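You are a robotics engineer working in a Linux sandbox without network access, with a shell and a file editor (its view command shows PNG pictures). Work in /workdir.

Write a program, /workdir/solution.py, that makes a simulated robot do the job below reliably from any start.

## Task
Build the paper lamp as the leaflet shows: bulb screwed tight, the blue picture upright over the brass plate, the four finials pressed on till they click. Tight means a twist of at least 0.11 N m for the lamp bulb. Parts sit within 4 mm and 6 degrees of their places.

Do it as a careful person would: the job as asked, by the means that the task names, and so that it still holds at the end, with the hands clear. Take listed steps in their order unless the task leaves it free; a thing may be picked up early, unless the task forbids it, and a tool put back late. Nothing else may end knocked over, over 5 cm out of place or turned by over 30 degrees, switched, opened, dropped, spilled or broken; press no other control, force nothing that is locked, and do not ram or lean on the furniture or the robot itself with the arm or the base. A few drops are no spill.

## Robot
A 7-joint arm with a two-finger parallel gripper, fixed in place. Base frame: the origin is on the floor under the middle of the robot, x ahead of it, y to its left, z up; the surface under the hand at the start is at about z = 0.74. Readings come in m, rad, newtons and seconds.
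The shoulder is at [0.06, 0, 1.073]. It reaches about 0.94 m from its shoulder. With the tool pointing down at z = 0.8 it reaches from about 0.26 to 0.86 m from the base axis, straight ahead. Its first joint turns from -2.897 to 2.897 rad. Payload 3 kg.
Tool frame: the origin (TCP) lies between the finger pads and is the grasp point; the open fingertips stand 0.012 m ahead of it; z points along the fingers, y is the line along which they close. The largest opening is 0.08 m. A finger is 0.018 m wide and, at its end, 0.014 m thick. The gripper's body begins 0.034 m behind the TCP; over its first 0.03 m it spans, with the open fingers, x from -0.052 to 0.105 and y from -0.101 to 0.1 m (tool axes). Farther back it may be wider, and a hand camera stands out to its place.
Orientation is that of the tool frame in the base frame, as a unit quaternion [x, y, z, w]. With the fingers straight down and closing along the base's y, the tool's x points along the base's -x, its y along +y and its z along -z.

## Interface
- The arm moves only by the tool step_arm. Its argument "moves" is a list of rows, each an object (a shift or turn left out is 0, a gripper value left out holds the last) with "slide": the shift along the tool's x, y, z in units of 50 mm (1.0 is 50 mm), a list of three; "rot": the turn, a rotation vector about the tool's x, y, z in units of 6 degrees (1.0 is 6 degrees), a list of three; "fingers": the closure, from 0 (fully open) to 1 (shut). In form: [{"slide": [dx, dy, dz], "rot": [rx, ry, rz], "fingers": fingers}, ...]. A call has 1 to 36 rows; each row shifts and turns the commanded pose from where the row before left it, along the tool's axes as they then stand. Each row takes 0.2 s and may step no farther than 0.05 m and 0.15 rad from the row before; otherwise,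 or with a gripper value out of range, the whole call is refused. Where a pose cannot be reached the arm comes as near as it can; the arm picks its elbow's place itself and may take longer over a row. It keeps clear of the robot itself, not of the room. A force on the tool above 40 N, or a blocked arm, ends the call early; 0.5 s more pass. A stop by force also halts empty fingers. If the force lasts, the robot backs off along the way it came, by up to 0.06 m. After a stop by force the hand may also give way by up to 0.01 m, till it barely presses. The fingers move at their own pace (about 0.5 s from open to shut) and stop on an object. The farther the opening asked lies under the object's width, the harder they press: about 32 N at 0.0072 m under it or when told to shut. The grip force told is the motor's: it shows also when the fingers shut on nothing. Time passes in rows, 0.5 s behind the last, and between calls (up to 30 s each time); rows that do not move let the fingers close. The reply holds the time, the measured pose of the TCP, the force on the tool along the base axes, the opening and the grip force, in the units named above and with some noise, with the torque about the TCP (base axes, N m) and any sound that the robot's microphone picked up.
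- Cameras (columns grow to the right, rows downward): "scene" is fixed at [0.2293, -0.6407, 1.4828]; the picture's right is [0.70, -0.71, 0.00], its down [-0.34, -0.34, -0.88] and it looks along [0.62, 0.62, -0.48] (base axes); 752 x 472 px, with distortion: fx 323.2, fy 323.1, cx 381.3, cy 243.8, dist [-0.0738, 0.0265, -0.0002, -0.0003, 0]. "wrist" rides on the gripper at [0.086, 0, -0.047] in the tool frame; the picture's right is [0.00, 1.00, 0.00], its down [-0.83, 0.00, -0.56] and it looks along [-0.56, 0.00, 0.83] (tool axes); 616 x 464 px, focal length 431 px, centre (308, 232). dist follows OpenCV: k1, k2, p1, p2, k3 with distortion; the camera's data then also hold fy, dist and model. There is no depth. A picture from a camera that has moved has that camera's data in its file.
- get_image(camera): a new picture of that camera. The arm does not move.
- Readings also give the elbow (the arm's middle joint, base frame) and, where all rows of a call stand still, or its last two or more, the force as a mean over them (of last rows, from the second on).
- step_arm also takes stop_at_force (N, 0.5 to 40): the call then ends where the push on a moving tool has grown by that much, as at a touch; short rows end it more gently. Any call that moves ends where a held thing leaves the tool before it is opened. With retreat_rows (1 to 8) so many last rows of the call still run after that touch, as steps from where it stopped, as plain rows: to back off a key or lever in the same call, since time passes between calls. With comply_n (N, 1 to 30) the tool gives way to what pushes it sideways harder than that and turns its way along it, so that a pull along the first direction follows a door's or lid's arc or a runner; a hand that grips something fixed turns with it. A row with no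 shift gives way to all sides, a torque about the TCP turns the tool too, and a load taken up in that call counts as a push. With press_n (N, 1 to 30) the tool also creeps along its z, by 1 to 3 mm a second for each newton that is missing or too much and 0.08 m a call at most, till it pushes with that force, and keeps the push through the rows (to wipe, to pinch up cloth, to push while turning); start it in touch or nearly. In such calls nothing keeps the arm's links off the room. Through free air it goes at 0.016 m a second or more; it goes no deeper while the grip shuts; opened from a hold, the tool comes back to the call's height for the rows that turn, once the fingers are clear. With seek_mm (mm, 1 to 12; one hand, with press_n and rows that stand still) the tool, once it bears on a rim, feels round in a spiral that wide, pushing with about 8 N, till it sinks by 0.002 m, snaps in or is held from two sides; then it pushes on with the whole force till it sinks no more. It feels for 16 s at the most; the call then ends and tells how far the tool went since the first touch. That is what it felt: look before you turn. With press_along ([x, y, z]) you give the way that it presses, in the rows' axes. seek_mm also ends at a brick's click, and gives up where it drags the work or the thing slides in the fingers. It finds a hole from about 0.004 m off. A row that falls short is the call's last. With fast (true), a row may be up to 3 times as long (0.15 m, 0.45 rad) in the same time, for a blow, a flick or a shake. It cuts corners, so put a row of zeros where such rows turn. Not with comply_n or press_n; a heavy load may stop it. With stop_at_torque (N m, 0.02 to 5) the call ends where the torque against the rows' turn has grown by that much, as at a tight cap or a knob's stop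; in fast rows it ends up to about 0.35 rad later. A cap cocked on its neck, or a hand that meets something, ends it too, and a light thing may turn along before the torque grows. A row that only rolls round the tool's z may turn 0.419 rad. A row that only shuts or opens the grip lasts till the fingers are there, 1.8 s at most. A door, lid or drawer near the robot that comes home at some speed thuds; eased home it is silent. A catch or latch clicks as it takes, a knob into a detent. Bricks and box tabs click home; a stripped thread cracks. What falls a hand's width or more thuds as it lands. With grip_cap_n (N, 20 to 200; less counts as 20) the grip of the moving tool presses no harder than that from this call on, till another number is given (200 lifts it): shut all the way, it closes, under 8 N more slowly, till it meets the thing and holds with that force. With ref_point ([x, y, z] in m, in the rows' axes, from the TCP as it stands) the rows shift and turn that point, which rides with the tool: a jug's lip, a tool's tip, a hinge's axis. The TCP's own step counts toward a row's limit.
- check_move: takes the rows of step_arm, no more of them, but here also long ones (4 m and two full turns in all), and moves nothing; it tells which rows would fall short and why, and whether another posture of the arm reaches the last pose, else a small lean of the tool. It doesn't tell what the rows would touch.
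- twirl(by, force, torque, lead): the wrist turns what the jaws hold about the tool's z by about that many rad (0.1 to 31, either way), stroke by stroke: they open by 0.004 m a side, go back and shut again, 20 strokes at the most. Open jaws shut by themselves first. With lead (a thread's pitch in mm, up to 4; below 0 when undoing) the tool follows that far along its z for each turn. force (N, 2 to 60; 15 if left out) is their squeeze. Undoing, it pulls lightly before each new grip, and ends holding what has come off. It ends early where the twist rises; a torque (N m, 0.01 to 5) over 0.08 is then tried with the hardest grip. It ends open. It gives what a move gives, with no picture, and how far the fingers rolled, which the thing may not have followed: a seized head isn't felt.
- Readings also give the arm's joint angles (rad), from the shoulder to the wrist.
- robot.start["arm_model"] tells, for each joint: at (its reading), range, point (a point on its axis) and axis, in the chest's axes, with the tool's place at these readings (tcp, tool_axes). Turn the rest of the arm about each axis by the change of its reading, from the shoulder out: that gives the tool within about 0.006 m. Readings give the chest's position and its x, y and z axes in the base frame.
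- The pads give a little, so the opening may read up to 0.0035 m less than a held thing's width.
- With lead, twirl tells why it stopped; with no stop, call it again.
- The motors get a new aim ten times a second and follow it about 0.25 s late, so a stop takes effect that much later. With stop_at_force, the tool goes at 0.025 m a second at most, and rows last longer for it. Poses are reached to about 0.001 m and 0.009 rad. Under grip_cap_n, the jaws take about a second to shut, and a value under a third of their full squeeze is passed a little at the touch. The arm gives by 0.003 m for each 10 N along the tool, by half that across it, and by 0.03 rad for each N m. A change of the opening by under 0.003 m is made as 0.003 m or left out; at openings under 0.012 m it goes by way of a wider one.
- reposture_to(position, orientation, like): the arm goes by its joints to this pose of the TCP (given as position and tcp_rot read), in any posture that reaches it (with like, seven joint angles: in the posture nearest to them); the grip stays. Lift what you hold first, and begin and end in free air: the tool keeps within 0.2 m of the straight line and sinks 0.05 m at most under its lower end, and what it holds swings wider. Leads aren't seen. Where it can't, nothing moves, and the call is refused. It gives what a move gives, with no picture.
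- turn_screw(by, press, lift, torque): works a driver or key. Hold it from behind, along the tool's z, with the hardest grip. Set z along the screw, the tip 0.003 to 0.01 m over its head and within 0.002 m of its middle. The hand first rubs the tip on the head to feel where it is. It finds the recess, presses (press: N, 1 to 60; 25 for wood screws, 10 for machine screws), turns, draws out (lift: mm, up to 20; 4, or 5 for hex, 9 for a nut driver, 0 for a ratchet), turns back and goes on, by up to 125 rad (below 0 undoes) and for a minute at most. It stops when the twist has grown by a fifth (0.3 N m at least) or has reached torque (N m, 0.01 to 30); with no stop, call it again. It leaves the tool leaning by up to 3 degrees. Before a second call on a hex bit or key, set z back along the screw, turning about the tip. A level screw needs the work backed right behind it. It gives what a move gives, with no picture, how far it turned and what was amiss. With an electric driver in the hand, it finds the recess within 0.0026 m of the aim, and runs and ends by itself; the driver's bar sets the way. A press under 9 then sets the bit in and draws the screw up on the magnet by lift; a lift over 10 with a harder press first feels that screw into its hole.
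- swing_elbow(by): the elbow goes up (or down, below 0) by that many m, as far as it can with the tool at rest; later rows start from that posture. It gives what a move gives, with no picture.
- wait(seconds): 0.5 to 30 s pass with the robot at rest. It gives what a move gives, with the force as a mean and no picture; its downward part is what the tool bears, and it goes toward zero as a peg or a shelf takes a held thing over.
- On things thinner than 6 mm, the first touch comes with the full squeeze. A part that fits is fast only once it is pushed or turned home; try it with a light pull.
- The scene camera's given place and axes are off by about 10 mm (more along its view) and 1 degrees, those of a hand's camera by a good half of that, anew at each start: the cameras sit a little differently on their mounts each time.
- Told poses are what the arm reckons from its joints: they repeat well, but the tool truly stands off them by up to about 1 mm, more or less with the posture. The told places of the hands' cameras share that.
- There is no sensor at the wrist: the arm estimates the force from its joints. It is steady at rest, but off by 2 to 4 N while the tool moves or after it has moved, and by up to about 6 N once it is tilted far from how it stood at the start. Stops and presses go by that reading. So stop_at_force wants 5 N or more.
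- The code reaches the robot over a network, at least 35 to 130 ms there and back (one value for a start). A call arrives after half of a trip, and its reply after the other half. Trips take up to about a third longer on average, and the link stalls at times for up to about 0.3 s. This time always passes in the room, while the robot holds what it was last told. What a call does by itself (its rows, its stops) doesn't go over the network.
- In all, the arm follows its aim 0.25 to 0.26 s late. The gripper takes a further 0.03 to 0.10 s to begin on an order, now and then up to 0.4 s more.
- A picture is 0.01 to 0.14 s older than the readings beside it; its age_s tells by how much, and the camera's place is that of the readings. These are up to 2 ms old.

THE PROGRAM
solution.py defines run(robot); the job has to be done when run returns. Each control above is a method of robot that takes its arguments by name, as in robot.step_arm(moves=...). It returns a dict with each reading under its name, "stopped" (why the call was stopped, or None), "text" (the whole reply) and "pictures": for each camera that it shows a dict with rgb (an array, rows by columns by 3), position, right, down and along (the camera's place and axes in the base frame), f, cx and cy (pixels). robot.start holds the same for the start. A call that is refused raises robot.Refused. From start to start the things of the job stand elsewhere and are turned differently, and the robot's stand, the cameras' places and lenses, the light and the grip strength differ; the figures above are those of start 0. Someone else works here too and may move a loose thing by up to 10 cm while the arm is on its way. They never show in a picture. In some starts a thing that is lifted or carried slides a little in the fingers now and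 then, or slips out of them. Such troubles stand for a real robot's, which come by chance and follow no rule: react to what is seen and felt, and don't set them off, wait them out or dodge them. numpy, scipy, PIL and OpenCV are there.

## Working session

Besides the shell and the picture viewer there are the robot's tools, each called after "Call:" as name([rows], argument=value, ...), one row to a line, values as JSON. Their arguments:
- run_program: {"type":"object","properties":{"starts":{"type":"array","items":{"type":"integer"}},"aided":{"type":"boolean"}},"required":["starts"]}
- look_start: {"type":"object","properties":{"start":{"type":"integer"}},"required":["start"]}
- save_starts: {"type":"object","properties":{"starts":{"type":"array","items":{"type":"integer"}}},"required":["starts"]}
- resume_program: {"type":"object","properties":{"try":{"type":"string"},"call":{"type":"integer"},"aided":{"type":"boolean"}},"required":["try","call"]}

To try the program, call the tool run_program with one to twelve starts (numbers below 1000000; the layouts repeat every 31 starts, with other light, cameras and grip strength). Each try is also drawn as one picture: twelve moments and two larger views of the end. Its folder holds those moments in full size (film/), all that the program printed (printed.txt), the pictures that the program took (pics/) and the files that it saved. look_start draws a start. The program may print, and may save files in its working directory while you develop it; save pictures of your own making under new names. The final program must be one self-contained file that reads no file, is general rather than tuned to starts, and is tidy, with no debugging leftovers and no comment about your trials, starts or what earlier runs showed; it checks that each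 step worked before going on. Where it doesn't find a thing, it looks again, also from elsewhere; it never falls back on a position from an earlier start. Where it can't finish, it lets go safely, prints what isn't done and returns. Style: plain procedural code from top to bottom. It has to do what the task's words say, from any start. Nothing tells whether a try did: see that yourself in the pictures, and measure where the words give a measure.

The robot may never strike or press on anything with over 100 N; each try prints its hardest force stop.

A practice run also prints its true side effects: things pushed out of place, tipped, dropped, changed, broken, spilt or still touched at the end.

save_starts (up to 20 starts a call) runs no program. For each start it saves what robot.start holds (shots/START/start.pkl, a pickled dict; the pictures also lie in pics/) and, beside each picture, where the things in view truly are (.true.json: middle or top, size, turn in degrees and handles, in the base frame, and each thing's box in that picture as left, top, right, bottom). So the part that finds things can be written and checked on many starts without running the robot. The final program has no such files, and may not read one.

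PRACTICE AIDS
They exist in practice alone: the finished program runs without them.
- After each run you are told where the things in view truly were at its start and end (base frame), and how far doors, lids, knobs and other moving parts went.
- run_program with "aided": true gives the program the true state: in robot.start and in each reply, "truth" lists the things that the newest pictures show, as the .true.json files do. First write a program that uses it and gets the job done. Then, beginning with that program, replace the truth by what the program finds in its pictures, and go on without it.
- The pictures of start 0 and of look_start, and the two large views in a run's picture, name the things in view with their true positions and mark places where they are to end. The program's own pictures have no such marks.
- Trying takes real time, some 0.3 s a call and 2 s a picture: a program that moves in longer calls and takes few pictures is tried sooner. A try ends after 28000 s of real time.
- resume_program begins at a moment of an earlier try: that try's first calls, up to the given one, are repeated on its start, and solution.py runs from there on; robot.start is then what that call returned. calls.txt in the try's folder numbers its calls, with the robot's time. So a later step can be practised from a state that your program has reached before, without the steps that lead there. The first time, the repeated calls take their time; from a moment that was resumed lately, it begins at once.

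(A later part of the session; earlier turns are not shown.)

Call:
run_program(starts=[582,587,594,595,596,597,598,599,600,601,602,603])

```text
start 582: the program ran to its end; ended at 1410 s after 868 calls; force stops 0; side effects: none; picture: runs/076_start582/film.png
truly, at the start (base frame, m): paper lamp base middle [0.699, 0.164, 0.767], turned 39.0 degrees; lamp post middle [0.7, 0.515, 0.847], turned 0.0 degrees; lamp post middle [0.7, 0.465, 0.847], turned -90.0 degrees; lamp post middle [0.7, 0.415, 0.847], turned 90.0 degrees; lamp post middle [0.7, 0.365, 0.847], turned 180.0 degrees; white lattice panel middle [0.713, -0.12, 0.825], turned -90.0 degrees; white lattice panel middle [0.663, -0.12, 0.825], turned -90.0 degrees; white lattice panel middle [0.617, -0.12, 0.825], turned -90.0 degrees; blue picture panel middle [0.563, -0.12, 0.825], turned -90.0 degrees; lamp top frame middle [0.522, 0.572, 0.769], turned -94.0 degrees; lamp bulb middle [0.501, -0.204, 0.755], turned 9.0 degrees; brass finial middle [0.753, 0.017, 0.749], turned 18.0 degrees; brass finial middle [0.425, 0.283, 0.749], turned 115.0 degrees; brass finial middle [0.583, 0.003, 0.749], turned 121.0 degrees; brass finial middle [0.439, 0.086, 0.749], turned -1.0 degrees
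truly, at the end (base frame, m): paper lamp base middle [0.699, 0.164, 0.767], turned 39.0 degrees; lamp post middle [0.614, 0.173, 0.857], turned -51.0 degrees; lamp post middle [0.708, 0.249, 0.858], turned -141.0 degrees; lamp post middle [0.69, 0.079, 0.858], turned 39.0 degrees; lamp post middle [0.783, 0.155, 0.857], turned 130.0 degrees; white lattice panel middle [0.745, 0.202, 0.853], turned 129.0 degrees; white lattice panel middle [0.662, 0.211, 0.853], turned -141.0 degrees; white lattice panel middle [0.652, 0.126, 0.853], turned -51.0 degrees; blue picture panel middle [0.736, 0.117, 0.853], turned 39.0 degrees; lamp top frame middle [0.699, 0.164, 0.963], turned -141.0 degrees; lamp bulb middle [0.699, 0.164, 0.807], turned 125.0 degrees; brass finial middle [0.708, 0.249, 0.962], turned 127.0 degrees; brass finial middle [0.69, 0.079, 0.962], turned 74.0 degrees; brass finial middle [0.614, 0.173, 0.962], turned 151.0 degrees; brass finial middle [0.783, 0.155, 0.962], turned -75.0 degrees; paper lamp leaflet middle [0.933, 0.214, 0.873], turned -90.0 degrees
786 Trouble: the finial is not fast in its seat.
1048 Trouble: the finial does not go into its seat.
1166 Trouble: the finial is not fast in its seat.
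1410 The lamp is built.

start 587: the program ran to its end; ended at 1015 s after 549 calls; force stops 0; side effects: none; picture: runs/076_start587/film.png
truly, at the start (base frame, m): paper lamp base middle [0.729, 0.096, 0.767], turned 100.0 degrees; lamp post middle [0.7, 0.465, 0.847], turned 0.0 degrees; lamp post middle [0.7, 0.415, 0.847], turned -90.0 degrees; lamp post middle [0.7, 0.365, 0.847], turned 90.0 degrees; lamp post middle [0.7, 0.315, 0.847], turned 180.0 degrees; white lattice panel middle [0.713, -0.17, 0.825], turned -90.0 degrees; white lattice panel middle [0.663, -0.17, 0.825], turned -90.0 degrees; white lattice panel middle [0.617, -0.17, 0.825], turned -90.0 degrees; blue picture panel middle [0.563, -0.17, 0.825], turned -90.0 degrees; lamp top frame middle [0.558, 0.44, 0.769], turned 93.0 degrees; lamp bulb middle [0.459, 0.021, 0.755], turned 161.0 degrees; brass finial middle [0.688, -0.072, 0.749], turned 41.0 degrees; brass finial middle [0.416, 0.3, 0.749], turned 40.0 degrees; brass finial middle [0.502, 0.119, 0.749], turned 108.0 degrees; brass finial middle [0.747, 0.236, 0.749], turned 144.0 degrees
truly, at the end (base frame, m): paper lamp base middle [0.65, 0.139, 0.767], turned 99.0 degrees; lamp post middle [0.6, 0.07, 0.857], turned 9.0 degrees; lamp post middle [0.581, 0.188, 0.857], turned -80.0 degrees; lamp post middle [0.719, 0.089, 0.857], turned 100.0 degrees; lamp post middle [0.699, 0.208, 0.857], turned -171.0 degrees; white lattice panel middle [0.639, 0.198, 0.853], turned -171.0 degrees; white lattice panel middle [0.659, 0.079, 0.853], turned 9.0 degrees; white lattice panel middle [0.59, 0.128, 0.853], turned -80.0 degrees; blue picture panel middle [0.709, 0.148, 0.853], turned 99.0 degrees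; lamp top frame middle [0.649, 0.139, 0.963], turned 99.0 degrees; brass finial middle [0.6, 0.07, 0.962], turned -89.0 degrees; brass finial middle [0.699, 0.208, 0.962], turned 92.0 degrees; brass finial middle [0.58, 0.188, 0.962], turned 90.0 degrees; brass finial middle [0.719, 0.089, 0.962], turned -112.0 degrees
188 Trouble: the finial is not where it should be.
1015 The lamp is built.

start 594: the program ran to its end; ended at 873 s after 495 calls; force stops 0; side effects: none; picture: runs/076_start594/film.png
truly, at the start (base frame, m): paper lamp base middle [0.637, 0.099, 0.767], turned 138.0 degrees; lamp post middle [0.75, 0.415, 0.847], turned 0.0 degrees; lamp post middle [0.75, 0.365, 0.847], turned -90.0 degrees; lamp post middle [0.75, 0.315, 0.847], turned 90.0 degrees; lamp post middle [0.75, 0.265, 0.847], turned 180.0 degrees; white lattice panel middle [0.763, -0.22, 0.825], turned -90.0 degrees; white lattice panel middle [0.713, -0.22, 0.825], turned -90.0 degrees; white lattice panel middle [0.667, -0.22, 0.825], turned -90.0 degrees; blue picture panel middle [0.613, -0.22, 0.825], turned -90.0 degrees; lamp top frame middle [0.568, 0.409, 0.769], turned -104.0 degrees; lamp bulb middle [0.796, 0.003, 0.755], turned 179.0 degrees; brass finial middle [0.613, -0.117, 0.749], turned -53.0 degrees; brass finial middle [0.688, -0.101, 0.749], turned -9.0 degrees; brass finial middle [0.491, 0.009, 0.749], turned -96.0 degrees; brass finial middle [0.753, -0.103, 0.749], turned -94.0 degrees
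truly, at the end (base frame, m): paper lamp base middle [0.637, 0.099, 0.767], turned 138.0 degrees; lamp post middle [0.552, 0.095, 0.857], turned -42.0 degrees; lamp post middle [0.633, 0.184, 0.858], turned -131.0 degrees; lamp post middle [0.642, 0.015, 0.858], turned 48.0 degrees; lamp post middle [0.722, 0.104, 0.857], turned 138.0 degrees; white lattice panel middle [0.593, 0.139, 0.853], turned -132.0 degrees; white lattice panel middle [0.683, 0.059, 0.853], turned 48.0 degrees; white lattice panel middle [0.598, 0.054, 0.853], turned -42.0 degrees; blue picture panel middle [0.679, 0.144, 0.853], turned 138.0 degrees; lamp top frame middle [0.636, 0.1, 0.963], turned 138.0 degrees; lamp bulb middle [0.637, 0.099, 0.807], turned 86.0 degrees; brass finial middle [0.552, 0.095, 0.962], turned 148.0 degrees; brass finial middle [0.642, 0.015, 0.962], turned -113.0 degrees; brass finial middle [0.633, 0.184, 0.962], turned 124.0 degrees; brass finial middle [0.722, 0.104, 0.962], turned 119.0 degrees
873 The lamp is built.

start 595: the program ran to its end; ended at 876 s after 471 calls; force stops 0; side effects: none; picture: runs/076_start595/film.png
truly, at the start (base frame, m): paper lamp base middle [0.723, -0.031, 0.767], turned -81.0 degrees; lamp post middle [0.75, 0.415, 0.847], turned 0.0 degrees; lamp post middle [0.75, 0.365, 0.847], turned -90.0 degrees; lamp post middle [0.75, 0.315, 0.847], turned 90.0 degrees; lamp post middle [0.75, 0.265, 0.847], turned 180.0 degrees; white lattice panel middle [0.763, -0.22, 0.825], turned -90.0 degrees; white lattice panel middle [0.713, -0.22, 0.825], turned -90.0 degrees; white lattice panel middle [0.667, -0.22, 0.825], turned -90.0 degrees; blue picture panel middle [0.613, -0.22, 0.825],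 turned -90.0 degrees; lamp top frame middle [0.612, 0.47, 0.769], turned -6.0 degrees; lamp bulb middle [0.704, -0.316, 0.755], turned -178.0 degrees; brass finial middle [0.764, 0.108, 0.749], turned -118.0 degrees; brass finial middle [0.605, 0.176, 0.749], turned -173.0 degrees; brass finial middle [0.664, 0.173, 0.749], turned -127.0 degrees; brass finial middle [0.56, 0.352, 0.749], turned -78.0 degrees
truly, at the end (base frame, m): paper lamp base middle [0.722, -0.031, 0.767], turned -81.0 degrees; lamp post middle [0.672, -0.099, 0.858], turned 9.0 degrees; lamp post middle [0.654, 0.019, 0.857], turned -82.0 degrees; lamp post middle [0.79, -0.082, 0.857], turned 98.0 degrees; lamp post middle [0.772, 0.037, 0.858], turned -171.0 degrees; white lattice panel middle [0.731, -0.09, 0.853], turned 9.0 degrees; white lattice panel middle [0.781, -0.022, 0.853], turned 99.0 degrees; white lattice panel middle [0.714, 0.028, 0.853], turned -171.0 degrees; blue picture panel middle [0.663, -0.04, 0.853], turned -81.0 degrees; lamp top frame middle [0.722, -0.031, 0.963], turned -81.0 degrees; lamp bulb middle [0.722, -0.031, 0.807], turned 135.0 degrees; brass finial middle [0.654, 0.019, 0.962], turned 91.0 degrees; brass finial middle [0.79, -0.082, 0.962], turned 30.0 degrees; brass finial middle [0.772, 0.037, 0.962], turned 96.0 degrees; brass finial middle [0.672, -0.099, 0.962], turned -106.0 degrees
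876 The lamp is built.

start 596: the program ran to its end; ended at 980 s after 522 calls; force stops 0; side effects: none; picture: runs/076_start596/film.png
truly, at the start (base frame, m): paper lamp base middle [0.647, 0.042, 0.767], turned -88.0 degrees; lamp post middle [0.7, 0.515, 0.847], turned 0.0 degrees; lamp post middle [0.7, 0.465, 0.847], turned -90.0 degrees; lamp post middle [0.7, 0.415, 0.847], turned 90.0 degrees; lamp post middle [0.7, 0.365, 0.847], turned 180.0 degrees; white lattice panel middle [0.713, -0.12, 0.825], turned -90.0 degrees; white lattice panel middle [0.663, -0.12, 0.825], turned -90.0 degrees; white lattice panel middle [0.617, -0.12, 0.825], turned -90.0 degrees; blue picture panel middle [0.563, -0.12, 0.825], turned -90.0 degrees; lamp top frame middle [0.517, 0.419, 0.769], turned 11.0 degrees; lamp bulb middle [0.456, 0.129, 0.755], turned -156.0 degrees; brass finial middle [0.609, 0.222, 0.749], turned 20.0 degrees; brass finial middle [0.65, 0.287, 0.749], turned 173.0 degrees; brass finial middle [0.708, 0.182, 0.749], turned -38.0 degrees; brass finial middle [0.765, 0.179, 0.749], turned 79.0 degrees
truly, at the end (base frame, m): paper lamp base middle [0.644, 0.071, 0.767], turned -85.0 degrees; lamp post middle [0.589, 0.007, 0.857], turned 5.0 degrees; lamp post middle [0.58, 0.126, 0.857], turned -85.0 degrees; lamp post middle [0.709, 0.016, 0.857], turned 95.0 degrees; lamp post middle [0.699, 0.136, 0.858], turned -173.0 degrees; white lattice panel middle [0.64, 0.131, 0.853], turned -176.0 degrees; white lattice panel middle [0.704, 0.077, 0.853], turned 94.0 degrees; white lattice panel middle [0.65, 0.012, 0.853], turned 4.0 degrees; blue picture panel middle [0.585, 0.067, 0.853], turned -86.0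 degrees; lamp top frame middle [0.644, 0.071, 0.963], turned -85.0 degrees; lamp bulb middle [0.644, 0.071, 0.807], turned 81.0 degrees; brass finial middle [0.699, 0.136, 0.962], turned 131.0 degrees; brass finial middle [0.589, 0.006, 0.962], turned -109.0 degrees; brass finial middle [0.58, 0.126, 0.962], turned -170.0 degrees; brass finial middle [0.709, 0.016, 0.962], turned -114.0 degrees
704 Trouble: the frame is not held by its middle.
979 The lamp is built.

start 597: the program ran to its end; ended at 934 s after 542 calls; force stops 0; side effects: none; picture: runs/076_start597/film.png
truly, at the start (base frame, m): paper lamp base middle [0.542, 0.212, 0.767], turned 77.0 degrees; lamp post middle [0.65, 0.515, 0.847], turned 0.0 degrees; lamp post middle [0.65, 0.465, 0.847], turned -90.0 degrees; lamp post middle [0.65, 0.415, 0.847], turned 90.0 degrees; lamp post middle [0.65, 0.365, 0.847], turned 180.0 degrees; white lattice panel middle [0.663, -0.12, 0.825], turned -90.0 degrees; white lattice panel middle [0.613, -0.12, 0.825], turned -90.0 degrees; white lattice panel middle [0.567, -0.12, 0.825], turned -90.0 degrees; blue picture panel middle [0.513, -0.12, 0.825], turned -90.0 degrees; lamp top frame middle [0.516, 0.529, 0.769], turned 124.0 degrees; lamp bulb middle [0.4, 0.061, 0.755], turned -16.0 degrees; brass finial middle [0.513, -0.006, 0.749], turned 104.0 degrees; brass finial middle [0.554, 0.377, 0.749], turned 139.0 degrees; brass finial middle [0.699, 0.353, 0.749], turned -171.0 degrees; brass finial middle [0.702, 0.028, 0.749], turned -99.0 degrees
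truly, at the end (base frame, m): paper lamp base middle [0.505, 0.212, 0.767], turned 84.0 degrees; lamp post middle [0.439, 0.159, 0.857], turned -6.0 degrees; lamp post middle [0.451, 0.278, 0.857], turned -96.0 degrees; lamp post middle [0.558, 0.146, 0.857], turned 84.0 degrees; lamp post middle [0.571, 0.265, 0.857], turned 173.0 degrees; white lattice panel middle [0.512, 0.272, 0.853], turned 174.0 degrees; white lattice panel middle [0.498, 0.152, 0.853], turned -7.0 degrees; white lattice panel middle [0.445, 0.219, 0.853], turned -96.0 degrees; blue picture panel middle [0.564, 0.204, 0.853], turned 83.0 degrees; lamp top frame middle [0.504, 0.212, 0.963], turned 84.0 degrees; lamp bulb middle [0.505, 0.212, 0.807], turned 112.0 degrees; brass finial middle [0.439, 0.159, 0.962], turned -95.0 degrees; brass finial middle [0.571, 0.265, 0.962], turned -27.0 degrees; brass finial middle [0.451, 0.278, 0.962], turned 105.0 degrees; brass finial middle [0.558, 0.146, 0.962], turned -71.0 degrees
170 Trouble: the bulb has moved.
934 The lamp is built.

start 598: the program ran to its end; ended at 1003 s after 564 calls; force stops 0; side effects: none; picture: runs/076_start598/film.png
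truly, at the start (base frame, m): paper lamp base middle [0.65, 0.125, 0.767], turned 96.0 degrees; lamp post middle [0.75, 0.415, 0.847], turned 0.0 degrees; lamp post middle [0.75, 0.365, 0.847], turned -90.0 degrees; lamp post middle [0.75, 0.315, 0.847], turned 90.0 degrees; lamp post middle [0.75, 0.265, 0.847], turned 180.0 degrees; white lattice panel middle [0.763, -0.22, 0.825], turned -90.0 degrees; white lattice panel middle [0.713, -0.22, 0.825], turned -90.0 degrees; white lattice panel middle [0.667, -0.22, 0.825], turned -90.0 degrees; blue picture panel middle [0.613, -0.22, 0.825], turned -90.0 degrees; lamp top frame middle [0.576, 0.449, 0.769], turned -129.0 degrees; lamp bulb middle [0.532, -0.207, 0.755], turned 83.0 degrees; brass finial middle [0.663, 0.281, 0.749], turned 40.0 degrees; brass finial middle [0.775, 0.07, 0.749], turned 142.0 degrees; brass finial middle [0.499, 0.149, 0.749], turned -110.0 degrees; brass finial middle [0.54, 0.261, 0.749], turned -58.0 degrees
truly, at the end (base frame, m): paper lamp base middle [0.651, 0.125, 0.767], turned 96.0 degrees; lamp post middle [0.598, 0.059, 0.857], turned 6.0 degrees; lamp post middle [0.585, 0.179, 0.857], turned -83.0 degrees; lamp post middle [0.717, 0.072, 0.857], turned 96.0 degrees; lamp post middle [0.705, 0.191, 0.857], turned -174.0 degrees; white lattice panel middle [0.645, 0.186, 0.853], turned -174.0 degrees; white lattice panel middle [0.591, 0.12, 0.853], turned -84.0 degrees; white lattice panel middle [0.658, 0.066, 0.853], turned 6.0 degrees; blue picture panel middle [0.711, 0.133, 0.853], turned 96.0 degrees; lamp top frame middle [0.651, 0.125, 0.963], turned -84.0 degrees; lamp bulb middle [0.651, 0.125, 0.807], turned 103.0 degrees; brass finial middle [0.585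, 0.179, 0.962], turned 60.0 degrees; brass finial middle [0.705, 0.191, 0.962], turned 82.0 degrees; brass finial middle [0.598, 0.059, 0.962], turned -125.0 degrees; brass finial middle [0.717, 0.072, 0.962], turned 73.0 degrees
166 Trouble: the bulb has moved.
754 Trouble: the finial slipped out of the fingers.
1003 The lamp is built.

start 599: the program ran to its end; ended at 908 s after 484 calls; force stops 0; side effects: none; picture: runs/076_start599/film.png
truly, at the start (base frame, m): paper lamp base middle [0.663, 0.157, 0.767], turned 14.0 degrees; lamp post middle [0.7, 0.465, 0.847], turned 0.0 degrees; lamp post middle [0.7, 0.415, 0.847], turned -90.0 degrees; lamp post middle [0.7, 0.365, 0.847], turned 90.0 degrees; lamp post middle [0.7, 0.315, 0.847], turned 180.0 degrees; white lattice panel middle [0.713, -0.17, 0.825], turned -90.0 degrees; white lattice panel middle [0.663, -0.17, 0.825], turned -90.0 degrees; white lattice panel middle [0.617, -0.17, 0.825], turned -90.0 degrees; blue picture panel middle [0.563, -0.17, 0.825], turned -90.0 degrees; lamp top frame middle [0.546, 0.461, 0.769], turned 133.0 degrees; lamp bulb middle [0.497, -0.193, 0.755], turned -36.0 degrees; brass finial middle [0.489, 0.153, 0.749], turned -1.0 degrees; brass finial middle [0.561, -0.046, 0.749], turned 63.0 degrees; brass finial middle [0.603, 0.315, 0.749], turned -91.0 degrees; brass finial middle [0.522, -0.114, 0.749], turned -118.0 degrees
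truly, at the end (base frame, m): paper lamp base middle [0.662, 0.157, 0.767], turned 14.0 degrees; lamp post middle [0.619, 0.084, 0.858], turned 15.0 degrees; lamp post middle [0.589, 0.2, 0.857], turned -75.0 degrees; lamp post middle [0.735, 0.113, 0.857], turned 104.0 degrees; lamp post middle [0.706, 0.229, 0.858], turned -167.0 degrees; white lattice panel middle [0.721, 0.171, 0.853], turned 104.0 degrees; white lattice panel middle [0.647, 0.215, 0.853], turned -167.0 degrees; white lattice panel middle [0.604, 0.142, 0.853], turned -76.0 degrees; blue picture panel middle [0.677, 0.098, 0.853], turned 14.0 degrees; lamp top frame middle [0.662, 0.156, 0.963], turned -166.0 degrees; lamp bulb middle [0.662, 0.157, 0.807], turned 121.0 degrees; brass finial middle [0.735, 0.113, 0.962], turned -78.0 degrees; brass finial middle [0.705, 0.229, 0.962], turned 114.0 degrees; brass finial middle [0.589, 0.2, 0.962], turned 128.0 degrees; brass finial middle [0.619, 0.084, 0.962], turned -129.0 degrees
588 Trouble: the frame is not where it should be.
908 The lamp is built.

start 600: the program ran to its end; ended at 819 s after 452 calls; force stops 0; side effects: none; picture: runs/076_start600/film.png
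truly, at the start (base frame, m): paper lamp base middle [0.661, -0.007, 0.767], turned -6.0 degrees; lamp post middle [0.65, 0.465, 0.847], turned 0.0 degrees; lamp post middle [0.65, 0.415, 0.847], turned -90.0 degrees; lamp post middle [0.65, 0.365, 0.847], turned 90.0 degrees; lamp post middle [0.65, 0.315, 0.847], turned 180.0 degrees; white lattice panel middle [0.663, -0.17, 0.825], turned -90.0 degrees; white lattice panel middle [0.613, -0.17, 0.825], turned -90.0 degrees; white lattice panel middle [0.567, -0.17, 0.825], turned -90.0 degrees; blue picture panel middle [0.513, -0.17, 0.825], turned -90.0 degrees; lamp top frame middle [0.488, 0.545, 0.769], turned -84.0 degrees; lamp bulb middle [0.687, 0.171, 0.755], turned 85.0 degrees; brass finial middle [0.586, 0.172, 0.749], turned -115.0 degrees; brass finial middle [0.438, -0.14, 0.749], turned 115.0 degrees; brass finial middle [0.473, -0.025, 0.749], turned 68.0 degrees; brass finial middle [0.582, 0.273, 0.749], turned -45.0 degrees
truly, at the end (base frame, m): paper lamp base middle [0.646, 0.018, 0.767], turned 1.0 degrees; lamp post middle [0.705, 0.079, 0.857], turned -178.0 degrees; lamp post middle [0.585, 0.076, 0.858], turned -89.0 degrees; lamp post middle [0.707, -0.04, 0.858], turned 91.0 degrees; lamp post middle [0.587, -0.043, 0.857], turned 1.0 degrees; white lattice panel middle [0.707, 0.019, 0.853], turned 91.0 degrees; white lattice panel middle [0.645, 0.078, 0.853], turned -179.0 degrees; white lattice panel middle [0.586, 0.016, 0.853], turned -89.0 degrees; blue picture panel middle [0.648, -0.042, 0.853], turned 2.0 degrees; lamp top frame middle [0.646, 0.018, 0.963], turned -178.0 degrees; brass finial middle [0.707, -0.04, 0.962], turned -86.0 degrees; brass finial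 middle [0.587, -0.043, 0.962], turned -113.0 degrees; brass finial middle [0.585, 0.076, 0.962], turned 143.0 degrees; brass finial middle [0.705, 0.079, 0.962], turned 96.0 degrees; paper lamp leaflet middle [0.883, 0.159, 0.873], turned -89.0 degrees
819 The lamp is built.

start 601: the program ran to its end; ended at 891 s after 504 calls; force stops 0; side effects: none; picture: runs/076_start601/film.png
truly, at the start (base frame, m): paper lamp base middle [0.568, 0.064, 0.767], turned 24.0 degrees; lamp post middle [0.65, 0.415, 0.847], turned 0.0 degrees; lamp post middle [0.65, 0.365, 0.847], turned -90.0 degrees; lamp post middle [0.65, 0.315, 0.847], turned 90.0 degrees; lamp post middle [0.65, 0.265, 0.847], turned 180.0 degrees; white lattice panel middle [0.663, -0.22, 0.825], turned -90.0 degrees; white lattice panel middle [0.613, -0.22, 0.825], turned -90.0 degrees; white lattice panel middle [0.567, -0.22, 0.825], turned -90.0 degrees; blue picture panel middle [0.513, -0.22, 0.825], turned -90.0 degrees; lamp top frame middle [0.538, 0.384, 0.769], turned -94.0 degrees; lamp bulb middle [0.672, -0.079, 0.755], turned 121.0 degrees; brass finial middle [0.427, 0.102, 0.749], turned 68.0 degrees; brass finial middle [0.608, -0.089, 0.749], turned -10.0 degrees; brass finial middle [0.423, 0.039, 0.749], turned -122.0 degrees; brass finial middle [0.418, -0.222, 0.749], turned -130.0 degrees
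truly, at the end (base frame, m): paper lamp base middle [0.568, 0.064, 0.767], turned 25.0 degrees; lamp post middle [0.488, 0.094, 0.857], turned -63.0 degrees; lamp post middle [0.597, 0.144, 0.858], turned -156.0 degrees; lamp post middle [0.538, -0.016, 0.858], turned 25.0 degrees; lamp post middle [0.647, 0.034, 0.857], turned 115.0 degrees; white lattice panel middle [0.622, 0.088, 0.853], turned 115.0 degrees; white lattice panel middle [0.542, 0.119, 0.853], turned -156.0 degrees; white lattice panel middle [0.513, 0.04, 0.853], turned -66.0 degrees; blue picture panel middle [0.592, 0.009, 0.853], turned 25.0 degrees; lamp top frame middle [0.568, 0.064, 0.963], turned -156.0 degrees; lamp bulb middle [0.568, 0.064, 0.807], turned 90.0 degrees; brass finial middle [0.538, -0.016, 0.962], turned -55.0 degrees; brass finial middle [0.647, 0.034, 0.962], turned -89.0 degrees; brass finial middle [0.488, 0.094, 0.962], turned 84.0 degrees; brass finial middle [0.597, 0.144, 0.962], turned 90.0 degrees
891 The lamp is built.

start 602: the program ran to its end; ended at 930 s after 519 calls; force stops 0; side effects: none; picture: runs/076_start602/film.png
truly, at the start (base frame, m): paper lamp base middle [0.728, 0.012, 0.767], turned 81.0 degrees; lamp post middle [0.75, 0.365, 0.847], turned 0.0 degrees; lamp post middle [0.75, 0.315, 0.847], turned -90.0 degrees; lamp post middle [0.75, 0.265, 0.847], turned 90.0 degrees; lamp post middle [0.75, 0.215, 0.847], turned 180.0 degrees; white lattice panel middle [0.763, -0.27, 0.825], turned -90.0 degrees; white lattice panel middle [0.713, -0.27, 0.825], turned -90.0 degrees; white lattice panel middle [0.667, -0.27, 0.825], turned -90.0 degrees; blue picture panel middle [0.613, -0.27, 0.825], turned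 -90.0 degrees; lamp top frame middle [0.596, 0.26, 0.769], turned -152.0 degrees; lamp bulb middle [0.568, -0.335, 0.755], turned -2.0 degrees; brass finial middle [0.783, 0.161, 0.749], turned -81.0 degrees; brass finial middle [0.526, 0.067, 0.749], turned -121.0 degrees; brass finial middle [0.58, -0.154, 0.749], turned 74.0 degrees; brass finial middle [0.491, 0.125, 0.749], turned -162.0 degrees
truly, at the end (base frame, m): paper lamp base middle [0.728, 0.011, 0.767], turned 77.0 degrees; lamp post middle [0.656, -0.034, 0.857], turned -13.0 degrees; lamp post middle [0.683, 0.082, 0.858], turned -103.0 degrees; lamp post middle [0.772, -0.061, 0.857], turned 77.0 degrees; lamp post middle [0.799, 0.055, 0.857], turned 167.0 degrees; white lattice panel middle [0.741, 0.068, 0.853], turned 167.0 degrees; white lattice panel middle [0.669, 0.024, 0.853], turned -103.0 degrees; white lattice panel middle [0.713, -0.047, 0.853], turned -13.0 degrees; blue picture panel middle [0.785, -0.004, 0.853], turned 77.0 degrees; lamp top frame middle [0.728, 0.011, 0.963], turned -103.0 degrees; brass finial middle [0.799, 0.055, 0.962], turned -168.0 degrees; brass finial middle [0.656, -0.034, 0.962], turned -128.0 degrees; brass finial middle [0.683, 0.082, 0.962], turned 68.0 degrees; brass finial middle [0.772, -0.061, 0.962], turned -102.0 degrees
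126 Trouble: the fingers did not get hold of the finial.
930 The lamp is built.

start 603: the program ran to its end; ended at 937 s after 514 calls; force stops 0; side effects: none; picture: runs/076_start603/film.png
truly, at the start (base frame, m): paper lamp base middle [0.658, 0.252, 0.767], turned -98.0 degrees; lamp post middle [0.7, 0.565, 0.847], turned 0.0 degrees; lamp post middle [0.7, 0.515, 0.847], turned -90.0 degrees; lamp post middle [0.7, 0.465, 0.847], turned 90.0 degrees; lamp post middle [0.7, 0.415, 0.847], turned 180.0 degrees; white lattice panel middle [0.713, -0.07, 0.825], turned -90.0 degrees; white lattice panel middle [0.663, -0.07, 0.825], turned -90.0 degrees; white lattice panel middle [0.617, -0.07, 0.825], turned -90.0 degrees; blue picture panel middle [0.563, -0.07, 0.825], turned -90.0 degrees; lamp top frame middle [0.511, 0.582, 0.769], turned -170.0 degrees; lamp bulb middle [0.456, 0.234, 0.755], turned 156.0 degrees; brass finial middle [0.582, 0.393, 0.749], turned 136.0 degrees; brass finial middle [0.653, 0.597, 0.749], turned 19.0 degrees; brass finial middle [0.646, 0.408, 0.749], turned 101.0 degrees; brass finial middle [0.706, 0.123, 0.749], turned -112.0 degrees
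truly, at the end (base frame, m): paper lamp base middle [0.658, 0.252, 0.767], turned -98.0 degrees; lamp post middle [0.591, 0.2, 0.857], turned -8.0 degrees; lamp post middle [0.607, 0.319, 0.857], turned -97.0 degrees; lamp post middle [0.709, 0.184, 0.857], turned 82.0 degrees; lamp post middle [0.726, 0.303, 0.857], turned 172.0 degrees; white lattice panel middle [0.717, 0.244, 0.853], turned 82.0 degrees; white lattice panel middle [0.666, 0.311, 0.853], turned 172.0 degrees; white lattice panel middle [0.651, 0.192, 0.853], turned -8.0 degrees; blue picture panel middle [0.599, 0.259, 0.853], turned -98.0 degrees; lamp top frame middle [0.658, 0.252, 0.963], turned 82.0 degrees; lamp bulb middle [0.658, 0.252, 0.807], turned 130.0 degrees; brass finial middle [0.607, 0.319, 0.962], turned 93.0 degrees; brass finial middle [0.709, 0.184, 0.962], turned -96.0 degrees; brass finial middle [0.591, 0.2, 0.962], turned -150.0 degrees; brass finial middle [0.726, 0.303, 0.962], turned -26.0 degrees
937 The lamp is built.
```

```bash
cd /workdir && ls keep | tail -5 && wc -l src/*.py && ls runs | tail -14
```

```text
final_073.py
src_046
src_058
src_065
src_073
  171 src/00_head.py
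  140 src/10_plan.py
  150 src/20_move.py
  294 src/30_see.py
  252 src/40_stock.py
  425 src/50_handle.py
  338 src/60_job.py
 1770 total
073_start593
075_start593
076_start582
076_start587
076_start594
076_start595
076_start596
076_start597
076_start598
076_start599
076_start600
076_start601
076_start602
076_start603
```

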